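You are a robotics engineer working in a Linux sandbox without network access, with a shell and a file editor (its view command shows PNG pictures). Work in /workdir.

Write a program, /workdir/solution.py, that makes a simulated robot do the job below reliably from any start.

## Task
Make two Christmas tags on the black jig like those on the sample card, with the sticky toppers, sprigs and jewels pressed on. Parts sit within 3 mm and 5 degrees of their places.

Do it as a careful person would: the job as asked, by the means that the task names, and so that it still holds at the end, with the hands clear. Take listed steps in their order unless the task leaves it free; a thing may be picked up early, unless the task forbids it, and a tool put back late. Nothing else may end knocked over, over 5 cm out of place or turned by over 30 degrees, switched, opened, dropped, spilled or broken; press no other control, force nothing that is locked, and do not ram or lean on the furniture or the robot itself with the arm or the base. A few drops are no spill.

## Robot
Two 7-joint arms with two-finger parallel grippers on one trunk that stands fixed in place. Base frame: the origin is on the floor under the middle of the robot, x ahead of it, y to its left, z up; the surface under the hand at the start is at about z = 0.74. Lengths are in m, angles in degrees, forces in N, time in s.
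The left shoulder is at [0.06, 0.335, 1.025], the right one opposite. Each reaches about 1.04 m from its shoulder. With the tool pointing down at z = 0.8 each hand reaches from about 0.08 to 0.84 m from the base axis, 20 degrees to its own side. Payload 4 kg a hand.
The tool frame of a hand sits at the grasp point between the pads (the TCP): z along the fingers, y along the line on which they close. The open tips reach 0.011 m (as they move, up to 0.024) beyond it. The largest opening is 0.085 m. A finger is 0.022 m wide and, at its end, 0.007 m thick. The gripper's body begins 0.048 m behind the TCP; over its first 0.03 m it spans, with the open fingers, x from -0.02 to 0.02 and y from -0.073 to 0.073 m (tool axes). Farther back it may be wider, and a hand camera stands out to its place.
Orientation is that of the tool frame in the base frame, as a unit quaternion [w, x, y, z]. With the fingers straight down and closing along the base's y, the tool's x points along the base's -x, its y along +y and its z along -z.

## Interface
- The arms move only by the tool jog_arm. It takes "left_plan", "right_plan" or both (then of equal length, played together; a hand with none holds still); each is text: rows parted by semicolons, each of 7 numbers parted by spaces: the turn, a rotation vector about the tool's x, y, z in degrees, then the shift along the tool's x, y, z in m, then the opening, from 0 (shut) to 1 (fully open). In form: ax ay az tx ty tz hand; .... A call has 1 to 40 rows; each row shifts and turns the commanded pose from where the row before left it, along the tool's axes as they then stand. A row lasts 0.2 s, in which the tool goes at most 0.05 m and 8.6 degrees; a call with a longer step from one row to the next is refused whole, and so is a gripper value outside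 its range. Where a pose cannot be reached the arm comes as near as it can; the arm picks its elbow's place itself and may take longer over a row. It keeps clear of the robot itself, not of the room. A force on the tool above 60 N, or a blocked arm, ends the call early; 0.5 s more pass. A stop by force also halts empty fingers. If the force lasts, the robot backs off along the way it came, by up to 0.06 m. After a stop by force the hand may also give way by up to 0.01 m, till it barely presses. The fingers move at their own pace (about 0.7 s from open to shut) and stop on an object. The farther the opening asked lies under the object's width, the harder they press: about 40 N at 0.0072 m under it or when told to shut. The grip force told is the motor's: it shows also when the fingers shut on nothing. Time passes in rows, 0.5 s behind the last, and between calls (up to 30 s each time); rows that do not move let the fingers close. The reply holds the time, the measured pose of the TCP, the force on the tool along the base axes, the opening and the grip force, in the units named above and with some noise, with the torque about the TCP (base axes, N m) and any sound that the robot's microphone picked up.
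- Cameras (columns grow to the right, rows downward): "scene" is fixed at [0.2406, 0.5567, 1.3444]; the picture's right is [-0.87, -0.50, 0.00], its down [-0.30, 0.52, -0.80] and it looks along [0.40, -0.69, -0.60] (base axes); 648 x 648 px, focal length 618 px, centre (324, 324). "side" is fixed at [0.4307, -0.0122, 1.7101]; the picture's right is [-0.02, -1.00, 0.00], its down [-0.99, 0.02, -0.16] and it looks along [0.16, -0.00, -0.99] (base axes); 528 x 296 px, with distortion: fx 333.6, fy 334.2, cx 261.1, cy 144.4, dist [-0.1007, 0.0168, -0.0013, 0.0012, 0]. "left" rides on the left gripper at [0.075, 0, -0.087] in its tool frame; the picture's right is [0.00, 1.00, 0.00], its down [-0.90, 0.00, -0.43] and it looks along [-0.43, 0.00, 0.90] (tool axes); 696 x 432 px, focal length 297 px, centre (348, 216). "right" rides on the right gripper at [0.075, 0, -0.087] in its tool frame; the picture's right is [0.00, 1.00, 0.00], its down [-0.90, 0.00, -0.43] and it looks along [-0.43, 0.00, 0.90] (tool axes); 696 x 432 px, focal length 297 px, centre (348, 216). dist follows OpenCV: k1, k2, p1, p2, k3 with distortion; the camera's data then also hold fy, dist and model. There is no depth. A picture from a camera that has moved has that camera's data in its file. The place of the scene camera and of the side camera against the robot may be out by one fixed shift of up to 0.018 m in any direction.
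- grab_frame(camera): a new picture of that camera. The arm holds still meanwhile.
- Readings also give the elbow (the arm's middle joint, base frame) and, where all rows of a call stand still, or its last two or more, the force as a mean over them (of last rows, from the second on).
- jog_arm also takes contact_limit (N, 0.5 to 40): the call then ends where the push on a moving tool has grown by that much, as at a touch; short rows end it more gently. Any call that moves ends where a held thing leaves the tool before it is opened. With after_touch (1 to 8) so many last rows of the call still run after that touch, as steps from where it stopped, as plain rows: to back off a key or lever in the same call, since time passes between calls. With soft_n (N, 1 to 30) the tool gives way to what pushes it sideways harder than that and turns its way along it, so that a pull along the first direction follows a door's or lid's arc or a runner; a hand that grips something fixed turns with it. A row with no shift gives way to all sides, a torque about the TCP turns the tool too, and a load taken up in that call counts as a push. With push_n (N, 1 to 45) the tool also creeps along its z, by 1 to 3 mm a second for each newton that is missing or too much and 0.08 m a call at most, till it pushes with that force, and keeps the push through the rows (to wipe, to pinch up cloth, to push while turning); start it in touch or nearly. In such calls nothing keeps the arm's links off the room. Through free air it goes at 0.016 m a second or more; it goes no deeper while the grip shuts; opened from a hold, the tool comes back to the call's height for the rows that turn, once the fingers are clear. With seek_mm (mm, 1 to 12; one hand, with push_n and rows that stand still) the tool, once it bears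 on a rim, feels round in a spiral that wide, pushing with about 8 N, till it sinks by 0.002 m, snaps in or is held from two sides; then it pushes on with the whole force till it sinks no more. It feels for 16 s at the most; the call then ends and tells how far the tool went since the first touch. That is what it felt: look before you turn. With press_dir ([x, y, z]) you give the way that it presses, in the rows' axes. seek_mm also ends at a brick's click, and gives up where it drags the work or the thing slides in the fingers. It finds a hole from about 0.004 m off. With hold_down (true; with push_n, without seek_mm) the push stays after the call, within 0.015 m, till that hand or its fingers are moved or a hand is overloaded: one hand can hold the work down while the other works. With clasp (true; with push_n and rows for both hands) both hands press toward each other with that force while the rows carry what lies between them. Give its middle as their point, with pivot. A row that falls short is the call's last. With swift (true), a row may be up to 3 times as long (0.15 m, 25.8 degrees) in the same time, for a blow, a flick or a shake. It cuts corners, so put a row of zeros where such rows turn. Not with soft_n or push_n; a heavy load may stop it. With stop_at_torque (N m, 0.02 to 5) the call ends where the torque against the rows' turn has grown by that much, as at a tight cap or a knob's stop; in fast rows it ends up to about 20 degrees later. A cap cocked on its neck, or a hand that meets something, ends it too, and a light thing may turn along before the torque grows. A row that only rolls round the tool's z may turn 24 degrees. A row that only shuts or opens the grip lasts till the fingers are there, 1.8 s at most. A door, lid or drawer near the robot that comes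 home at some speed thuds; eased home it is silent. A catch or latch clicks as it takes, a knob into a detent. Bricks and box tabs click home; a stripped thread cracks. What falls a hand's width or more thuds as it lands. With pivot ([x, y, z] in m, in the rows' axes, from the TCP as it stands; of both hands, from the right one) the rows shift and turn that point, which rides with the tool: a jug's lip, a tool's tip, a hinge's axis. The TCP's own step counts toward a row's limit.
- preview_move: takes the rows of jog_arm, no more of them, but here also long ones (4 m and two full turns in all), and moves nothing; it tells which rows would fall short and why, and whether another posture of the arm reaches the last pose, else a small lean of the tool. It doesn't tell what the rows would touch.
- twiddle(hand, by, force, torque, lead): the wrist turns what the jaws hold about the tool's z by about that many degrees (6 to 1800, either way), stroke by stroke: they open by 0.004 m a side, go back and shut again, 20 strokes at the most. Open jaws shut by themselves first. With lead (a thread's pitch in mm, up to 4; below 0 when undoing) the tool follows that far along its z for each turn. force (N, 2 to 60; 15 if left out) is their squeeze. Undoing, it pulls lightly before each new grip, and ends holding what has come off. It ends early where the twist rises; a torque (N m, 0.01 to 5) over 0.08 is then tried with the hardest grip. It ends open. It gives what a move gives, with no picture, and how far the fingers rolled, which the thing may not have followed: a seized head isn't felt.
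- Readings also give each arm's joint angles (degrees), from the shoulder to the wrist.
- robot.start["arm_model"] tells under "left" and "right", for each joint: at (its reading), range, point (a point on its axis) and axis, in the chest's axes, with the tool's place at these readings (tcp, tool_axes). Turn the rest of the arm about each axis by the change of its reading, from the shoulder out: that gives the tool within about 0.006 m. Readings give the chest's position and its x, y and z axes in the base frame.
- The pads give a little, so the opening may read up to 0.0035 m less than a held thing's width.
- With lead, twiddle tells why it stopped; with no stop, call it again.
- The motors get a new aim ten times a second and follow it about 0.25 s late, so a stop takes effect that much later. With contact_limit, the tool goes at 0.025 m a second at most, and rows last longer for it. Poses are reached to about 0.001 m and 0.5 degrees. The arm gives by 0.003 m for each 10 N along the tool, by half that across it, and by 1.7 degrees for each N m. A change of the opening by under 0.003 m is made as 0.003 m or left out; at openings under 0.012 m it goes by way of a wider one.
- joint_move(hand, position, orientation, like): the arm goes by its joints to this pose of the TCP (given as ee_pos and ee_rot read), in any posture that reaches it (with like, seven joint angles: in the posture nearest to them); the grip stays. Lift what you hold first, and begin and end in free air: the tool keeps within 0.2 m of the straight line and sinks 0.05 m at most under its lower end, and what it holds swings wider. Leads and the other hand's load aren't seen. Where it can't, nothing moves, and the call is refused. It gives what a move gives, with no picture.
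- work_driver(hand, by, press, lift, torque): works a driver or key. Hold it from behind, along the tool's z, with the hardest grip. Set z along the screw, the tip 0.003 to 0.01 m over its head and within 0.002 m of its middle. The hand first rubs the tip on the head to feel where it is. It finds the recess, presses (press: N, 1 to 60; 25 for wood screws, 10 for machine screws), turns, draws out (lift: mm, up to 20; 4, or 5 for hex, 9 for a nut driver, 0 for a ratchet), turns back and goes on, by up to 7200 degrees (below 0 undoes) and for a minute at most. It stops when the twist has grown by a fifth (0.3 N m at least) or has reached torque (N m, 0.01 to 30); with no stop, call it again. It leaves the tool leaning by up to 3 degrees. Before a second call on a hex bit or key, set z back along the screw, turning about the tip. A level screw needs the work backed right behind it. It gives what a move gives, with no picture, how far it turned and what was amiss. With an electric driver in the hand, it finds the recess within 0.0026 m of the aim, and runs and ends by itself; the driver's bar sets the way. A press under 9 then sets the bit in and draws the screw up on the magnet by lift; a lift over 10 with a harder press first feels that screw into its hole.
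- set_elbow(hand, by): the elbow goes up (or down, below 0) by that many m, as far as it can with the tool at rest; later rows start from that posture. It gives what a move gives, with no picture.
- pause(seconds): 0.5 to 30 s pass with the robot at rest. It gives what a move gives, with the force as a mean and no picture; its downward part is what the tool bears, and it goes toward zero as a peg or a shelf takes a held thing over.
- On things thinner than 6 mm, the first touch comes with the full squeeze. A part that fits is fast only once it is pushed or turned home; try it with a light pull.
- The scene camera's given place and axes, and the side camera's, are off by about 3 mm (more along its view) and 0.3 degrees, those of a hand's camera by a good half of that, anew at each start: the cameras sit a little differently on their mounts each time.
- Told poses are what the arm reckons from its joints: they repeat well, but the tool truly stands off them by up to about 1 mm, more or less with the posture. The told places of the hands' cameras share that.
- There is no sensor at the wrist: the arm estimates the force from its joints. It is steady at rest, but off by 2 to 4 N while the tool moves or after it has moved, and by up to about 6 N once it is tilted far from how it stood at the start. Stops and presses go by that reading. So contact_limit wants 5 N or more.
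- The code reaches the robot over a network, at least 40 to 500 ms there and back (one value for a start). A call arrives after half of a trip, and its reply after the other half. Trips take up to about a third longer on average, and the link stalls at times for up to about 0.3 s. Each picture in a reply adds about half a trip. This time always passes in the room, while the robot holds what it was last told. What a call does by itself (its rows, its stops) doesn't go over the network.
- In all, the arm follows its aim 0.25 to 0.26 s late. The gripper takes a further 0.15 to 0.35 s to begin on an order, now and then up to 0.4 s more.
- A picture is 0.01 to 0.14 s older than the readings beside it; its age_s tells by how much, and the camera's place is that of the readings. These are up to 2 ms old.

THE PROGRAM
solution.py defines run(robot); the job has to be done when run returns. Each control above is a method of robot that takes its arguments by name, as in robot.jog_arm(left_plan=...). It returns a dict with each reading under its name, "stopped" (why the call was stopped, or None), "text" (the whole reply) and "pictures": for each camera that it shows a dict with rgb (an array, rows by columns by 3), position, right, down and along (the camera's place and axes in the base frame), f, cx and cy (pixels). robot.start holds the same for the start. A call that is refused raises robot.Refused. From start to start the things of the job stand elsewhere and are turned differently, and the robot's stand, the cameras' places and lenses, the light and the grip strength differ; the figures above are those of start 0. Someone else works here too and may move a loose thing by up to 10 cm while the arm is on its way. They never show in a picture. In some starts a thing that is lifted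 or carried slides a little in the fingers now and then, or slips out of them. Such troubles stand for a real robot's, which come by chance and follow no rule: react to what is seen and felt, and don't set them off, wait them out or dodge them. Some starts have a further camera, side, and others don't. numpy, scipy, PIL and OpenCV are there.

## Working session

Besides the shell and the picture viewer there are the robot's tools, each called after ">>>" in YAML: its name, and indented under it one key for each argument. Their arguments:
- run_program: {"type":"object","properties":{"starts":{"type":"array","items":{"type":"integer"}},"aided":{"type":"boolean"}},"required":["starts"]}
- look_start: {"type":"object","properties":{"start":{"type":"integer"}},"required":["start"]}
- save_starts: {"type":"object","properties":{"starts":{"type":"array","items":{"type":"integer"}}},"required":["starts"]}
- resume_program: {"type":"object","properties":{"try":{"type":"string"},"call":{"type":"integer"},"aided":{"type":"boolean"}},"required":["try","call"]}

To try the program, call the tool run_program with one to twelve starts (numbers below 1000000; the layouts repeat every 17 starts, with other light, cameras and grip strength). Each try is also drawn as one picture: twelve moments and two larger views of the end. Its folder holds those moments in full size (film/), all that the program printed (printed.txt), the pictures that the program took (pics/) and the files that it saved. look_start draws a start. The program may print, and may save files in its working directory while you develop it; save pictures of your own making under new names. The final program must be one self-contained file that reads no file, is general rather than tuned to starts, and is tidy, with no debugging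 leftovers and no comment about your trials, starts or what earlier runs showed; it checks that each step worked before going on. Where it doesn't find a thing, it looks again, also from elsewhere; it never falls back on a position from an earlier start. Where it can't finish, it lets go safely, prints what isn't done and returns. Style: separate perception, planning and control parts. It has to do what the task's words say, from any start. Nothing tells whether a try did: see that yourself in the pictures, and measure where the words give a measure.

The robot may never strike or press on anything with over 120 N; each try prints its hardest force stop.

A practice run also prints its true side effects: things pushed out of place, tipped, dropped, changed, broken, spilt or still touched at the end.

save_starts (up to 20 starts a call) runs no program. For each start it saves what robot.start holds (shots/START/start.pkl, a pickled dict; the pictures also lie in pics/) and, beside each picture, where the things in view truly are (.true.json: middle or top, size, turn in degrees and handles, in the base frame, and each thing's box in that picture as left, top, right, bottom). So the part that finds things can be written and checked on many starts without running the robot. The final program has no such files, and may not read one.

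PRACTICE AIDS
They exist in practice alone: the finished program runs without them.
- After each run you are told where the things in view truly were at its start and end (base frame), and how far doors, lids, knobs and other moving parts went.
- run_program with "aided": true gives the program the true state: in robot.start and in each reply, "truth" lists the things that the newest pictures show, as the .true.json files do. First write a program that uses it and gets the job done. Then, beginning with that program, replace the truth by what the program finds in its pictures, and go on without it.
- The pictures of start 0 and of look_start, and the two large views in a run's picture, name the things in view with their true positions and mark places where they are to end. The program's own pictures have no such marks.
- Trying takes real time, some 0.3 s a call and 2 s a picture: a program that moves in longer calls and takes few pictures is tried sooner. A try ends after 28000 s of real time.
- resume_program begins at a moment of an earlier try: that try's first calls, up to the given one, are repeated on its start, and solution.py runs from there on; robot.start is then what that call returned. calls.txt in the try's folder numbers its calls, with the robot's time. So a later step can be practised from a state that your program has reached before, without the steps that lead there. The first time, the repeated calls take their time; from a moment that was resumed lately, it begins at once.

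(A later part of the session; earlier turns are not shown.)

```bash
cd /workdir; ls; ls tmp; wc -l src/*; cat build.sh; cat src/a_head.py src/e_control.py
```

```text
ba.py
build.sh
dev.py
dv.py
explore_lib.py
main.py
pics
py
runs
shots
solution.py
src
start0
tmp
tools.py
blib.py
c1.py
c2.py
c3.py
c4.py
c5.py
c6.py
dev_nopress.py
e1.py
ed.py
fitdraw.py
g1.py
h1.py
h2.py
jigm.py
l1.py
m.png
m2.png
p3.py
pads.pkl
parts.py
plan.py
plan2.py
prof.py
s1.py
s10.py
s2.py
s3.py
s4.py
s5.pkl
s5.py
s6.py
s7.pkl
s7.py
s8.py
s9.py
silver_rows.pkl
sj.py
src_v1
src_v2
src_v3
t1.py
t2.py
t3.py
t4.py
tagb.png
tagr.png
tilt.py
tlib.py
v11.pkl
views11.pkl
x1.py
x10.py
x11.py
x12.py
x13.py
x14.py
x15.py
x16.py
x17.py
x18.py
x19.py
x2.py
x20.py
x3.py
x4.py
x5.py
x6.py
x7.py
x8.py
x9.py
xlib.py
  108 src/a_head.py
  133 src/b_perception.py
  486 src/c_models.py
  186 src/d_planning.py
  219 src/e_control.py
  433 src/f_job.py
 1565 total
#!/bin/bash
cd /workdir; cat src/[a-h]_*.py > main.py
cp main.py solution.py
if [ -n "$1" ]; then cat "$1" >> solution.py; fi
"""Make two Christmas tags on the jig, like those on the sample card.

The hand cameras find the jig, the sample and the loose parts by matching drawings of them.
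The places of the trimmings are read off the sample. The tags go on the jig's pins, then the
sprigs, toppers and jewels are set on them and pressed down, as the leaflet shows.

A pose of a flat thing is [x, y, z of its underside, yaw in radians] in the base frame.
A thing's own x runs toward the tag's hole. Drawings are in mm, all else is in m.
"""
import itertools
from contextlib import suppress
from dataclasses import dataclass

import cv2
import numpy as np
from scipy import ndimage
from scipy.interpolate import CubicSpline
from scipy.spatial import cKDTree
from scipy.spatial.transform import Rotation

MM = 0.001
UP = np.array([0.0, 0.0, 1.0])

# The arms and grippers.
SHOULDER = np.array([0.06, 0.335, 1.025])
WRIST_TO_TCP = 0.3095
WRIST_REACH = 0.721
ELBOW_OUT = [-45, 28, -62, 98, 25, 75, 125]
SQUEEZE = 4.5 * MM
MAX_OPENING = 85 * MM
FINGER_HALF_WIDTH = 11 * MM
FINGER_THICKNESS = 7.5 * MM

# Each hand's heights are shifted so that the table lies at TABLE. The others count from there.
TABLE = 0.74
CARD_TOP = 2 * MM
PAD_TOP = 16 * MM
PEDESTAL_TOP = 22 * MM

# The jig: two pads, each with a pin for the tag's hole and two guide pins (x, y, radius).
PAD_OFFSET = 43 * MM
PAD_PINS = MM * np.array([(45, 0, 2.3), (-47, 32.2, 2.5), (-47, -32.2, 2.5)])

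PLACE_TOLERANCE = 3 * MM
TURN_TOLERANCE = np.radians(5)


class Trouble(Exception):
    """A step did not work."""


# --------------------------------------------------------------------------------------
# Geometry
# --------------------------------------------------------------------------------------

def wrap(angle):
    return (angle + np.pi) % (2 * np.pi) - np.pi


def turn(yaw):
    cos, sin = np.cos(yaw), np.sin(yaw)
    return np.array([[cos, -sin, 0], [sin, cos, 0], [0, 0, 1]])


def compose(frame, local):
    """The pose that lies at local within frame."""
    return np.r_[frame[:3] + turn(frame[3]) @ np.asarray(local[:3], float), wrap(frame[3] + local[3])]


def relative(frame, pose):
    """Where pose lies within frame."""
    return np.r_[turn(-frame[3]) @ (pose[:3] - frame[:3]), wrap(pose[3] - frame[3])]


def inverse(pose):
    return relative(pose, np.zeros(4))


def spread(poses, points):
    """Points (n, 3) of a thing, for each of its poses (k, 4), in the base frame: (k, n, 3)."""
    poses = np.atleast_2d(poses)[:, None, :]
    cos, sin = np.cos(poses[..., 3]), np.sin(poses[..., 3])
    x, y, z = points.T
    return np.stack([poses[..., 0] + cos * x - sin * y, poses[..., 1] + sin * x + cos * y,
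                     poses[..., 2] + z], axis=-1)


def apart(first, second):
    """Horizontal distance between two poses or points."""
    return float(np.hypot(first[0] - second[0], first[1] - second[1]))


def misfit(error):
    """The size of a pose error as a share of what the task allows."""
    return max(np.hypot(error[0], error[1]) / PLACE_TOLERANCE, abs(error[3]) / TURN_TOLERANCE)


def tip_reach(opening):
    """How far the fingertips stand out beyond the TCP."""
    return MM * np.interp(opening / MM, [0, 12, 22, 35, 50, 58, 70, 85],
                          [24.0, 24.2, 23.9, 23.2, 21.0, 19.4, 16.3, 10.7])


def tip_drop(opening, pitch):
    """How far the fingertips' lowest corner lies under the TCP."""
    return tip_reach(opening) * np.cos(pitch) + FINGER_HALF_WIDTH * abs(np.sin(pitch))


# --------------------------------------------------------------------------------------
# Control
# --------------------------------------------------------------------------------------

OVERSHOOT = 6 * MM  # how far past a surface a hand aims so as to feel it


class Arm:
    """One arm with its gripper and camera. side is 1 for the left and -1 for the right."""
    ROWS_PER_CALL = 40
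    ROW_TURN = np.radians(8)
    CLEAR_HEIGHT = TABLE + 0.085
    TOUCH = 6.0
    GIVE = 1.3 * MM   # the aim runs ahead of the tool by less than this for each newton
    PUSH_LEAN = 0.11  # a push that is aimed straight down also drives outward from the shoulder

    def __init__(self, robot, side):
        self.robot, self.side = robot, side
        self.name = "left" if side > 0 else "right"
        self.height_error = 0.0
        self.mount_error = np.zeros(3)
        self.gains = np.ones(3)
        self.reading = robot.start
        self.aim = self.tool
        self.opening = MAX_OPENING
        self.held_width = None
        self.taken_at = None

    @property
    def tool(self):
        """The measured place and axes of the TCP."""
        w, x, y, z = self.reading[self.name + "_ee_rot"]
        place = np.array(self.reading[self.name + "_ee_pos"]) - self.height_error * UP
        return place, Rotation.from_quat([x, y, z, w]).as_matrix()

    @staticmethod
    def _stance(tool):
        """Pose and pitch for a place and axes."""
        place, axes = tool
        return np.r_[place, np.arctan2(-axes[0, 1], axes[1, 1])], -np.arcsin(axes[2, 0])

    @property
    def pose(self):
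        return self._stance(self.tool)[0]

    @property
    def pitch(self):
        return self._stance(self.aim)[1]

    @property
    def width(self):
        return self.reading[self.name + "_grip_width"]

    @property
    def tip_height(self):
        pose, pitch = self._stance(self.tool)
        return pose[2] - tip_drop(self.width, pitch)

    def _path(self, stops, step):
        """Places and axes, a row apart, from the aim through stops, each a pose and a pitch."""
        path, (pose, pitch) = [], self._stance(self.aim)
        here = np.r_[pose[:3], unwound(self.side, pose[3]), pitch]
        for pose, pitch in stops:
            there = np.r_[pose[:3], unwound(self.side, pose[3]), pitch]
            count = max(np.linalg.norm(there[:3] - here[:3]) / step, np.linalg.norm(there[3:] - here[3:]) / self.ROW_TURN)
            for point in np.linspace(here, there, int(count) + 2)[1:]:
                path.append((point[:3] - beyond_reach(self.side, point[:4], point[4]), tool_axes(*point[3:])))
            here = there
        return path

    def _plan(self, path):
        rows = []
        for (start, axes), (end, end_axes) in zip([self.aim] + path, path):
            spin = Rotation.from_matrix(axes.T @ end_axes).as_rotvec(degrees=True)
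            rows.append(" ".join(f"{value:.6f}" for value in (*spin, *(end - start) @ axes, self.opening / MAX_OPENING)))
        return {self.name + "_plan": ";".join(rows)}

    def _play(self, path, **options):
        """Run a path. Returns why it was stopped, or None."""
        stopped = None
        for first in range(0, len(path), self.ROWS_PER_CALL):
            piece = path[first:first + self.ROWS_PER_CALL]
            self.reading = self.robot.jog_arm(**self._plan(piece), **options)
            stopped = self.reading["stopped"]
            self.aim = self.tool if stopped else piece[-1]
            if stopped:
                break
        if self.held_width is not None and not self.holding():
            raise Trouble("it slipped from the fingers")
        return stopped

    def move(self, *stops, step=0.03):
        """Go through stops in free air and come to rest."""
        for allowed in (2.5 * MM, 5 * MM):
            path = self._path(stops, step)
            stopped = self._play(path + path[-1:])
            miss = np.linalg.norm(self.tool[0] - path[-1][0])
            if not stopped and miss < allowed:
                return
            self.aim, stops = self.tool, stops[-1:]
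            if stopped or miss > 10 * MM:
                break
        raise Trouble(f"the {self.name} arm did not get there ({stopped or 'it fell short'})")

    def shift(self, by, step, force=TOUCH):
        """Shift and turn the aim gently. Returns whether this force stopped the hand."""
        aim, pitch = self._stance(self.aim)
        return bool(self._play(self._path([(aim + by, pitch)], step), contact_limit=force))

    def can_reach(self, stops):
        path = self._path(stops, 0.1)
        path = path[::-(len(path) // self.ROWS_PER_CALL + 1)][::-1]
        return "fall short" not in self.robot.preview_move(**self._plan(path))["text"]

    def route(self, pose, pitch, height=CLEAR_HEIGHT):
        """Stops that lead up to height, across, and down to pose."""
        here, own_pitch = self._stance(self.aim)
        stops = [(np.r_[here[:2], height, here[3]], own_pitch)] if here[2] < height - 1 * MM else []
        if pose[2] < height:
            stops.append((np.r_[pose[:2], height, pose[3]], pitch))
        return stops + [(pose, pitch)]

    def travel(self, pose, opening=None):
        """Take the empty hand to pose, as upright as its reach allows."""
        self.rise_to(self.CLEAR_HEIGHT)
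        self.opening = self.opening if opening is None else opening
        self.move(*self.route(pose, least_pitch(self.side, pose)))

    def rise_to(self, z, step=0.015):
        pose, pitch = self._stance(self.aim)
        if pose[2] < z - 1 * MM:
            self.move((np.r_[pose[:2], z, pose[3]], pitch), step=step)

    def settle(self, pose, tolerance=0.4 * MM):
        """Nudge the aim till the measured pose is at pose, or something is in the way."""
        for gain in (1.0, 0.7, 0.7, 0.7):
            error = np.r_[(pose - self.pose)[:3], wrap(pose[3] - self.pose[3])]
            if np.abs(error[:3]).max() < tolerance and abs(error[3]) < np.radians(0.6):
                return
            if self.shift(gain * error, 2 * MM):
                return

    def feel_down(self, z, step=1 * MM):
        """Lower the TCP toward z. Returns whether something stopped it."""
        return self.shift(np.array([0, 0, z - self.pose[2], 0]), step)

    def bear_down(self, force):
        """From a touch, push slowly up to force and ease off again. Returns whether it was reached."""
        way = np.r_[turn(bearing(self.side, self.pose)) @ [-self.PUSH_LEAN, 0, -1], 0]
        if self.shift(force * self.GIVE * way, 0.6 * MM, force):
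            return True
        self.shift(-force * self.GIVE * way, 2 * MM, force)
        return False

    def set_opening(self, opening):
        self.opening = float(np.clip(opening, 0, MAX_OPENING))
        self._play([self.aim])

    def grasp(self, width):
        """Close on a thing of this width. Returns whether one is held; if not, the fingers are open again."""
        opening = self.opening
        self.set_opening(width - SQUEEZE)
        if abs(self.width - width) < 3 * MM and self.holding():
            self.held_width, self.taken_at = self.width, self.pose
            return True
        self.set_opening(opening)
        return False

    def holding(self):
        return self.width > self.opening + 1 * MM and self.reading[self.name + "_grip_force"] > 4

    def release(self, gap=RELEASE_GAP):
        if self.held_width is not None:
            opening, self.held_width = self.held_width + 2 * gap, None
            self.set_opening(opening)

    def carry_back(self):
        """Bring the held thing back over where it was taken."""
        above = self.taken_at + [0, 0, 0.01, 0]
        self.move(*self.route(above, self.pitch, max(above[2], self.pose[2]) + 0.015), step=0.02)
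        self.settle(above)

    def set_down(self):
        self.feel_down(TABLE + tip_reach(self.width) - OVERSHOOT, step=2 * MM)

    def look(self):
        picture = dict(self.robot.grab_frame(camera=self.name)["pictures"][self.name])
        picture["position"] = np.array(picture["position"]) - self.height_error * UP
        return View(picture, self.tool, self.width, self.mount_error, self.gains)

    def look_from(self, pose):
        self.travel(pose, MAX_OPENING)
        return self.look()

    def set_height(self, error):
        """Take in that the arm's heights read this much too high."""
        self.height_error += error
        self.aim = (self.aim[0] - error * UP, self.aim[1])

    @property
    def parking(self):
        return np.array([0.42, 0.38 * self.side, 1.0, np.radians(40) * self.side])

    def park(self):
        if apart(self.pose, self.parking) > 0.02:
            self.travel(self.parking)

    def unfold(self):
        """Go to the parking place in the elbow-out posture that unwound() counts on."""
        axes = tool_axes(self.parking[3], 0)
        x, y, z, w = Rotation.from_matrix(axes).as_quat()
        try:
            self.reading = self.robot.joint_move(hand=self.name, position=self.parking[:3].tolist(),
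                                                 orientation=[w, x, y, z], like=ELBOW_OUT)
            self.aim = self.tool
        except self.robot.Refused:
            self.park()
```

```bash
cd /workdir; cat src/f_job.py
```

```text
# --------------------------------------------------------------------------------------
# The job
# --------------------------------------------------------------------------------------

PRESS_FORCE = 13.0
TRIES = 7
APPROACHES = 6      # at most in one try
BENCH_DEPTH = 0.26  # beyond the jig's middle stand the leaflets
CARRY_HEIGHT = TABLE + 0.036
SEARCH_SPOTS = [(0.04, 0.19), (0.1, 0.27), (-0.04, 0.27), (0.04, 0.08), (-0.08, 0.12), (0.04, -0.05), (0.04, -0.19)]
SAMPLE_TAGS = {RAINBOW_TAG: [0.006, 0.043, CARD_TOP, 0], BURGUNDY_TAG: [0.006, -0.043, CARD_TOP, 0]}
SAMPLE_STATIONS = [(180, 0, 0, 0.09), (0, 0.03, 0, 0.06), (0, 0, 0, 0.09), (180, 0, 0.04, 0.09), (0, 0, 0.04, 0.07),
                   (0, 0, -0.04, 0.07), (180, 0, -0.04, 0.09)]
NUDGES = MM * np.array([(0, 1), (0, -1), (1, 0), (-1, 0), (0, 0)])
LEVELS = TABLE + np.array([PEDESTAL_TOP, 11 * MM, 0])
LOOSE_SHAPES = list(dict.fromkeys(part.shape for part in TAGS + sum(TRIMMINGS.values(), [])))


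@dataclass(eq=False)
class Task:
    """One part to put in its place: a tag on its pad, or a trimming on its tag."""
    part: Part
    base: "Task"                # the task of the tag under it; None for a tag
    place: np.ndarray           # in the frame of the tag, or of the jig
    sample: np.ndarray          # where its like lies on the sample card
    pose: np.ndarray = None     # where it lies, once it is in its place
    left_at: np.ndarray = None  # where a hand last had it
    snags: tuple = ()           # spots where the fingers could not go down beside it
    tries: int = 0
    pressed: bool = False
    done: bool = False

    def __str__(self):
        return self.part.shape.name + (f" on the {self.base}" if self.base else "")


class Job:
    def __init__(self, robot):
        self.robot = robot
        self.arms = {side: Arm(robot, side) for side in (1, -1)}
        self.jig = self.card = None
        self.tasks = []
        self.board_yaw = {1: 0.0, -1: 0.0}

    def arm(self, side):
        """The arm of this side, with the other one out of its way."""
        self.arms[-side].park()
        return self.arms[side]

    def side_of(self, point):
        return 1 if point[1] > self.jig[1] else -1

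    def target(self, task):
        return compose(task.base.pose if task.base else self.jig, task.place)

    # ---- Getting to know the bench ----

    def find_fixture(self, shape, spots):
        """Look down on spots in turn till the shape is seen."""
        for x, y in spots:
            arm = self.arm(1 if y > 0 else -1)
            view = arm.look_from(np.array([x, y, TABLE + 0.22, easy_yaw(arm.side, (x, y))]))
            found = search(shape, view, np.array([x + 0.05, y, TABLE, 0]), 0.22, np.radians(32))
            if found and found[0][1] > SURE:
                return found[0][0]
        raise Trouble(f"the {shape.name} was not found")

    def calibrate(self, arm):
        """Learn the arm's height error by touching a pad, and its camera's place and colour cast
        from views of the jig with the hand turned different ways."""
        pad = compose(self.jig, [0, arm.side * PAD_OFFSET, PAD_TOP + tip_reach(0), 0])
        arm.travel(pad + [0, 0, 0.025, 0], 0)
        if not arm.feel_down(pad[2] - 0.02, step=4 * MM):
            raise Trouble("the jig was not felt")
        arm.rise_to(arm.pose[2] + 3 * MM)
        if not arm.feel_down(arm.pose[2] - 3 * MM - OVERSHOOT):
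            raise Trouble("the jig was not felt")
        arm.set_height(arm.pose[2] - pad[2])

        rows, places, yaws = [], [], []
        for yaw in np.radians([0, 180, 90, 135, 45]):
            view = arm.look_from(self.jig + [0, 0, 0.125, arm.side * yaw])
            pose, _ = track(JIG, view, self.jig, reach=12 * MM, swing=np.radians(3))
            pose = refine(JIG, [view], pose, free_height=True)
            if JIG.quality(view, pose) > SURE:
                rows.append(np.c_[-view.tool[1], np.eye(3)[:, :2]])
                places.append(pose[:3] - TABLE * UP)
                yaws.append(pose[3])
            if len(rows) == 2:
                solution = np.linalg.lstsq(np.vstack(rows), np.concatenate(places), rcond=None)[0]
                arm.mount_error, arm.gains = solution[:3], colour_gains(view, pose)
                self.jig = np.r_[solution[3:], TABLE, np.mean(yaws)]
                return
        raise Trouble("the jig was not seen clearly")

    def read_sample(self, tag):
        """Add the tasks for one tag, with the places that its trimmings have on the sample."""
        kinds = TRIMMINGS[tag.shape]
        guess = compose(self.card, SAMPLE_TAGS[tag.shape])
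        arm, views = self.arm(self.side_of(guess)), []
        for yaw, dx, dy, z in SAMPLE_STATIONS:
            views.append(arm.look_from(np.r_[guess[:2] + [dx, dy], TABLE + z, np.radians(yaw)]))
            found = len(views) > 2 and read_trimmings(tag.shape, [part.shape for part in kinds], views, guess)
            if found:
                sample, poses = found
                base = Task(tag, None, np.array([0, arm.side * PAD_OFFSET, PAD_TOP, 0]), sample)
                self.tasks.append(base)
                self.tasks += [Task(part, base, relative(sample, pose), pose) for part, pose in zip(kinds, poses)]
                return
        raise Trouble(f"the sample of the {tag.shape.name} could not be read")

    def prepare(self):
        for arm in self.arms.values():
            arm.unfold()
        self.jig = self.find_fixture(JIG, [(0.55, -0.02), (0.5, 0.15), (0.5, -0.2), (0.65, 0.1), (0.4, -0.05)])
        spots = self.jig[:2] + [(0.08, 0), (0.08, 0.08), (0.08, -0.08), (0, 0.2), (0, -0.2)]
        self.card = self.find_fixture(SAMPLE_CARD, spots)
        for tag in TAGS:
            self.calibrate(self.arm(self.side_of(compose(self.card, SAMPLE_TAGS[tag.shape]))))
            self.read_sample(tag)

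    # ---- Finding a loose part ----

    def settled_things(self):
        """Shapes and poses of the sample's parts and of those in their places."""
        return [(task.part.shape, pose) for task in self.tasks for pose in (task.sample, task.pose) if pose is not None]

    def may_be_loose(self, shape, view, pose):
        """Whether a sighting is on the bench and not of a settled thing of this shape."""
        return relative(self.jig, pose)[0] < BENCH_DEPTH and all(
            apart(along_sight(view, shape, pose, place[2]), place) > 6 * MM
            for other, place in self.settled_things() if other is shape)

    def is_clear(self, pose):
        """Whether a pose lies outside all settled trimmings."""
        return not any(pose[2] < place[2] + 3 * MM and min(np.linalg.norm(footprints([(other, place)]) - pose[:2], axis=1)) < 2 * MM
                       for other, place in self.settled_things() if not other.is_large)

    def is_raised(self, pose):
        """Whether a part at pose is on a pedestal."""
        off_jig = np.any(np.abs(relative(self.jig, pose)[:2]) > JIG.outline.max(axis=0))
        return off_jig and abs(pose[2] - LEVELS[0]) < 3 * MM

    def stations(self, task, side):
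        """Hand poses to look for a part from, each with the radius to search."""
        if task.left_at is not None:
            for yaw in (0, np.pi / 2):
                yield np.r_[task.left_at[:2], TABLE + 0.11, yaw], 0.08
        for x, y in SEARCH_SPOTS:
            yield np.r_[compose(self.jig, [x, side * y, 0, 0])[:2], TABLE + 0.15, np.pi / 2], 0.2

    def sightings(self, task):
        """Yield (arm, view, pose) wherever the part seems to lie, looking from more and more places."""
        shape, side, tried = task.part.shape, self.side_of(self.target(task)), []
        for spot, radius in self.stations(task, side):
            arm = self.arm(side if abs(spot[1] - self.jig[1]) < 0.06 else self.side_of(spot))
            view = arm.look_from(spot * [1, 1, 1, arm.side])
            for levels, yaw_range, enough in ((LEVELS[:1], np.radians(24), SURE), (LEVELS, np.pi, LIKELY)):
                found = [item for z in levels
                         for item in search(shape, view, np.r_[spot[:2], z, self.board_yaw[side]], radius, yaw_range, 8)
                         if item[1] > enough and self.may_be_loose(shape, view, item[0])]
                for pose, _ in sorted(found, key=lambda item: -item[1])[:2]:
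                    if all(apart(along_sight(view, shape, pose, other[2]), other) > 8 * MM for other in tried):
                        tried.append(pose)
                        yield arm, view, pose

    def plan(self, arm, task, source, neighbours):
        """The best transfer that the arm can make, or None."""
        target = self.target(task)
        laid = [(other.part.shape, other.pose) for other in self.tasks
                if other.base and other.pose is not None and other is not task]
        pins = [pin_footprints(compose(self.jig, [0, side * PAD_OFFSET, 0, 0])) for side in self.arms]
        fixed = np.vstack([footprints(laid), *pins])
        near_source = np.vstack([fixed, neighbours, *task.snags])
        refused = []
        for plan in plan_transfers(task.part, arm.side, source, target, near_source, fixed, self.is_raised(source)):
            ends = [compose(end, plan.grip.pose) for end in (source + [0, 0, 0, plan.spin], target)]
            yaws = np.array([end[3] for end in ends])
            if any(np.abs(wrap(yaws - other)).max() < np.radians(10) for other in refused):
                continue
            if arm.can_reach([(end + [0, 0, z, 0], plan.grip.pitch) for end in ends for z in (0.02, 0, 0.02)]):
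                return plan
            refused.append(yaws)
            if len(refused) > 12:
                break
        return None

    def approach(self, arm, task, view, guess):
        """Hover over a sighting and look again. Returns the part's pose and a plan, or None."""
        shape = task.part.shape
        neighbours = footprints((other, pose) for other in LOOSE_SHAPES
                                for pose, quality in search(other, view, np.r_[guess[:2], LEVELS[0], guess[3]], 0.09)
                                if quality > SURE and apart(pose, guess) > shape.radius / 2 + 6 * MM
                                and self.is_raised(pose))
        plan = self.plan(arm, task, guess, neighbours)
        if plan is None:
            return None
        sightings = []
        for go_there in (self.stand_aside, self.hover):
            go_there(arm, plan, guess)
            close = arm.look()
            found = [item for z in LEVELS
                     for item in search(shape, close, along_sight(view, shape, guess, z), 10 * MM, np.radians(8), 1)]
            pose, quality = max(found, key=lambda item: item[1], default=(None, 0))
            if quality < LIKELY:
                return None
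            sightings.append((close, pose))
        pose = triangulate(shape, sightings)
        qualities = [shape.quality(seen, pose) for seen, _ in sightings]
        if max(qualities) < SURE or min(qualities) < LIKELY or not TABLE - 4 * MM < pose[2] < LEVELS[0] + 9 * MM:
            return None
        if not self.may_be_loose(shape, close, pose) or not self.is_clear(pose):
            return None
        if self.is_raised(pose):
            pose = refine(shape, [close], along_sight(close, shape, pose, LEVELS[0]), 0.4 * MM)
        if not (self.is_raised(pose) and self.is_raised(guess)):
            plan = self.plan(arm, task, pose, neighbours)
        return plan and (pose, plan)

    def stand_aside(self, arm, plan, pose):
        """Go to where the part is seen from another angle than from right over it."""
        tcp = compose(np.r_[pose[:2], LEVELS[0] + 0.042, pose[3] + plan.spin], plan.grip.pose)
        ways = [compose(tcp, [0, dy, 0, 0]) for dy in (-0.055, 0.055)]
        arm.travel(min(ways, key=lambda way: apart(way, SHOULDER * [1, arm.side, 1])), MAX_OPENING)

    def hover(self, arm, plan, pose):
        """Bring the opened fingers over a part, clear of anything on a pedestal."""
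        tcp = compose(np.r_[pose[:2], LEVELS[0] + 0.02 + plan.grip.depth, pose[3] + plan.spin], plan.grip.pose)
        arm.opening = min(plan.grip.width + 2 * plan.gap, MAX_OPENING)
        if apart(tcp, arm.pose) > 5 * MM or abs(wrap(tcp[3] - arm.pose[3])) > np.radians(10):
            arm.move(*arm.route(tcp, plan.grip.pitch, tcp[2] + 0.02))
        else:
            arm.move((tcp, plan.grip.pitch))

    # ---- Handling a part ----

    def find(self, task):
        """An arm that has seen the part from close by, the part's pose, and a plan for it."""
        for arm, view, guess in itertools.islice(self.sightings(task), APPROACHES):
            found = self.approach(arm, task, view, guess)
            if found:
                return arm, *found
        task.tries += 2
        raise Trouble("it was not found within reach")

    def seize(self, arm, task, pose, plan):
        """Grip the part that lies at pose. The plan's grip becomes the grip as it came to be."""
        grip, raised = plan.grip, self.is_raised(pose)
        if raised and task.part.shape.symmetry == 1:
            self.board_yaw[arm.side] = pose[3]
        self.hover(arm, plan, pose)
        task.left_at = pose = pose + [0, 0, 0, plan.spin]
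        tcp = compose(pose, grip.pose)
        arm.feel_down(tcp[2] + grip.depth + task.part.shape.height + 4 * MM, step=4 * MM)
        arm.settle(np.r_[tcp[:2], arm.pose[2], tcp[3]], 0.6 * MM)
        if raised:
            stopped = arm.feel_down(tcp[2], step=2 * MM)
            excess = (arm.pose[2] - tcp[2]) * stopped
        else:
            stopped = arm.feel_down(tcp[2] - OVERSHOOT)
            excess = arm.tip_height - pose[2]
            if stopped and excess > -2.5 * MM:
                pose[2], tcp[2] = pose[2] + excess, tcp[2] + excess
        if excess > 2.2 * MM:
            task.snags += (finger_middles(arm.pose, arm.width),)
            raise Trouble("the fingers met something on the way down")
        if raised or task.base:
            arm.settle(tcp, 0.5 * MM)
        if not arm.grasp(grip.width):
            raise Trouble("the fingers did not close on it")
        grip.pose = relative(pose, arm.pose)

    def sight_in_hand(self, arm, shape, grip, floor):
        """The grip as it is seen to be now; as it was made, if the part can't be made out."""
        gripped = compose(arm.pose, inverse(grip.pose))
        pose, quality = track_held(shape.in_hand, arm.look(), gripped, arm.pose[3], min(floor, gripped[2]))
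        return Grip(relative(pose, arm.pose), grip.pitch, grip.width) if quality > LIKELY else grip

    def lay(self, arm, task, plan):
        """Carry the held part to its place, line it up by sight and lower it till it touches."""
        shape, nudges = task.part.shape, itertools.cycle(NUDGES)
        aim = target = compose(self.target(task), plan.offset)
        stand_off = plan.grip.depth if task.base else 0  # beside a pad there is room for the fingertips
        above = compose(target, plan.grip.pose) + [0, 0, stand_off + 11 * MM, 0]
        carry = CARRY_HEIGHT + plan.grip.depth + plan.grip.pose[2]
        arm.move(*arm.route(above, plan.grip.pitch, carry), step=0.02)
        grip = self.sight_in_hand(arm, shape, plan.grip, target[2])
        for _ in range(7):
            tcp = compose(aim, grip.pose) + [0, 0, stand_off, 0]
            arm.settle(tcp + [0, 0, 8.5 * MM, 0])
            if task.base and not arm.feel_down(tcp[2] + 3 * MM, step=2 * MM):
                arm.settle(np.r_[tcp[:2], arm.pose[2], tcp[3]])
            arm.feel_down(tcp[2] - OVERSHOOT)
            grip = self.sight_in_hand(arm, shape, plan.grip, target[2])
            error = relative(aim, compose(arm.pose, inverse(grip.pose)))
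            if error[2] < stand_off + 2 * MM:
                if task.base and misfit(error) > 0.6:
                    tcp = compose(aim, grip.pose)
                    arm.settle(np.r_[tcp[:2], arm.pose[2], tcp[3]])
                return
            aim = target + np.r_[turn(tcp[3]) @ [*next(nudges), 0], 0]
            arm.rise_to(tcp[2] + 8.5 * MM)
        raise Trouble("it would not go down in its place")

    def press(self, arm, task):
        """Press a held trimming onto its tag, unless the fingertips would take the load."""
        if arm.tip_height > self.target(task)[2] + 0.5 * MM:
            task.pressed = arm.bear_down(PRESS_FORCE)

    def put_on(self, task):
        arm, pose, plan = self.find(task)
        self.seize(arm, task, pose, plan)
        self.lay(arm, task, plan)
        if task.base:
            self.press(arm, task)
        arm.release()
        task.left_at = arm.pose

    def press_anew(self, task):
        """Grip a trimming that lies in its place, clear of its tag, and press it on."""
        arm = self.arm(self.side_of(task.base.pose))
        plan = self.plan(arm, task, task.pose, footprints([]))
        if plan is None:
            raise Trouble("it can't be gripped in its place")
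        self.seize(arm, task, task.pose, plan)
        self.press(arm, task)
        arm.release()

    # ---- Checking ----

    def place_views(self, task):
        """Yield views of a task's place from different sides."""
        tag = task.base or task
        middle, arm = (self.target(tag) + self.target(task)) / 2, self.arm(self.side_of(self.target(tag)))
        for dy, yaw in ((0, 0), (0, np.pi / 2), (0.03, 0), (0, np.pi)):
            yield arm.look_from(np.r_[middle[:2] + [0.03 * np.cos(yaw), dy], TABLE + 0.085, arm.side * yaw])

    def seated_pose(self, tag, view):
        """The pose of a tag that is seen lying flat between its pins, or None."""
        shape, target = tag.part.shape, self.target(tag)
        pose, quality = track(shape, view, target, reach=3 * MM, swing=np.radians(3))
        free = refine(shape, [view], pose, 0.4 * MM, free_height=True)
        flat = quality > SURE and free[2] < target[2] + 1.9 * MM and misfit(relative(target, pose)) < 0.7
        return pose if flat else None

    def inspect(self, task):
        """Whether the part is seen in its place. Notes where it and its tag lie."""
        tag, errors, tag_seen = task.base or task, [], False
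        for view in self.place_views(task):
            pose = self.seated_pose(tag, view)
            if pose is None:
                continue
            tag.pose, tag_seen = pose, True
            if task is tag:
                return True
            pose, quality = track(task.part.shape, view, self.target(task))
            if quality > SURE:
                errors.append(relative(self.target(task), pose))
                if len(errors) > 1 or misfit(errors[0]) < 0.5:
                    break
        if not tag_seen:
            tag.pose, tag.done = None, False
            return False
        allowed = 1 if task.pressed or task.tries > 3 else 0.7
        if errors and misfit(np.mean(errors, axis=0)) < allowed:
            task.pose = compose(self.target(task), np.mean(errors, axis=0))
            return True
        if not task.pressed:
            task.pose = None
        return False

    # ---- The whole ----

    def attempt(self, task):
        """Bring a task from the state it is in to its end, checking each step."""
        if task.left_at is None or not self.inspect(task):
            if task.base and not task.base.done:
                raise Trouble("its tag is not on the pins")
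            if task.pressed:
                task.tries = TRIES
                raise Trouble("it is stuck on out of place")
            self.put_on(task)
            if not self.inspect(task):
                raise Trouble("it is not in its place")
        if task.base and not task.pressed:
            self.press_anew(task)
            if not (self.inspect(task) and task.pressed):
                raise Trouble("it is not pressed on in its place")
        task.done = True

    def let_go(self, task):
        """Put back what a hand still holds, and lift the hands clear."""
        for arm in self.arms.values():
            if arm.held_width is not None:
                for step in (arm.carry_back, arm.set_down):
                    with suppress(Trouble, self.robot.Refused):
                        if arm.holding():
                            step()
                task.left_at = arm.pose
                arm.release()
            arm.rise_to(arm.CLEAR_HEIGHT)

    def next_task(self):
        waiting = [task for task in self.tasks
                   if not task.done and task.tries < TRIES and (task.base is None or task.base.done)]
        return min(waiting, key=lambda task: task.part.step, default=None)

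    def work(self):
        self.prepare()
        for task in iter(self.next_task, None):
            task.tries += 1
            try:
                self.attempt(task)
            except (Trouble, self.robot.Refused) as trouble:
                print(f"{task}: {trouble}")
                self.let_go(task)
        for arm in self.arms.values():
            arm.park()

    def run(self):
        try:
            self.work()
        except (Trouble, self.robot.Refused) as trouble:
            print(f"Stopped: {trouble}")
        missing = [str(task) for task in self.tasks if not task.done]
        if sum(task.base is None for task in self.tasks) < len(TAGS):
            print("Not done: both tags")
        else:
            print("Not done: " + ", ".join(missing) if missing else "Both tags are made.")


def run(robot):
    Job(robot).run()
```

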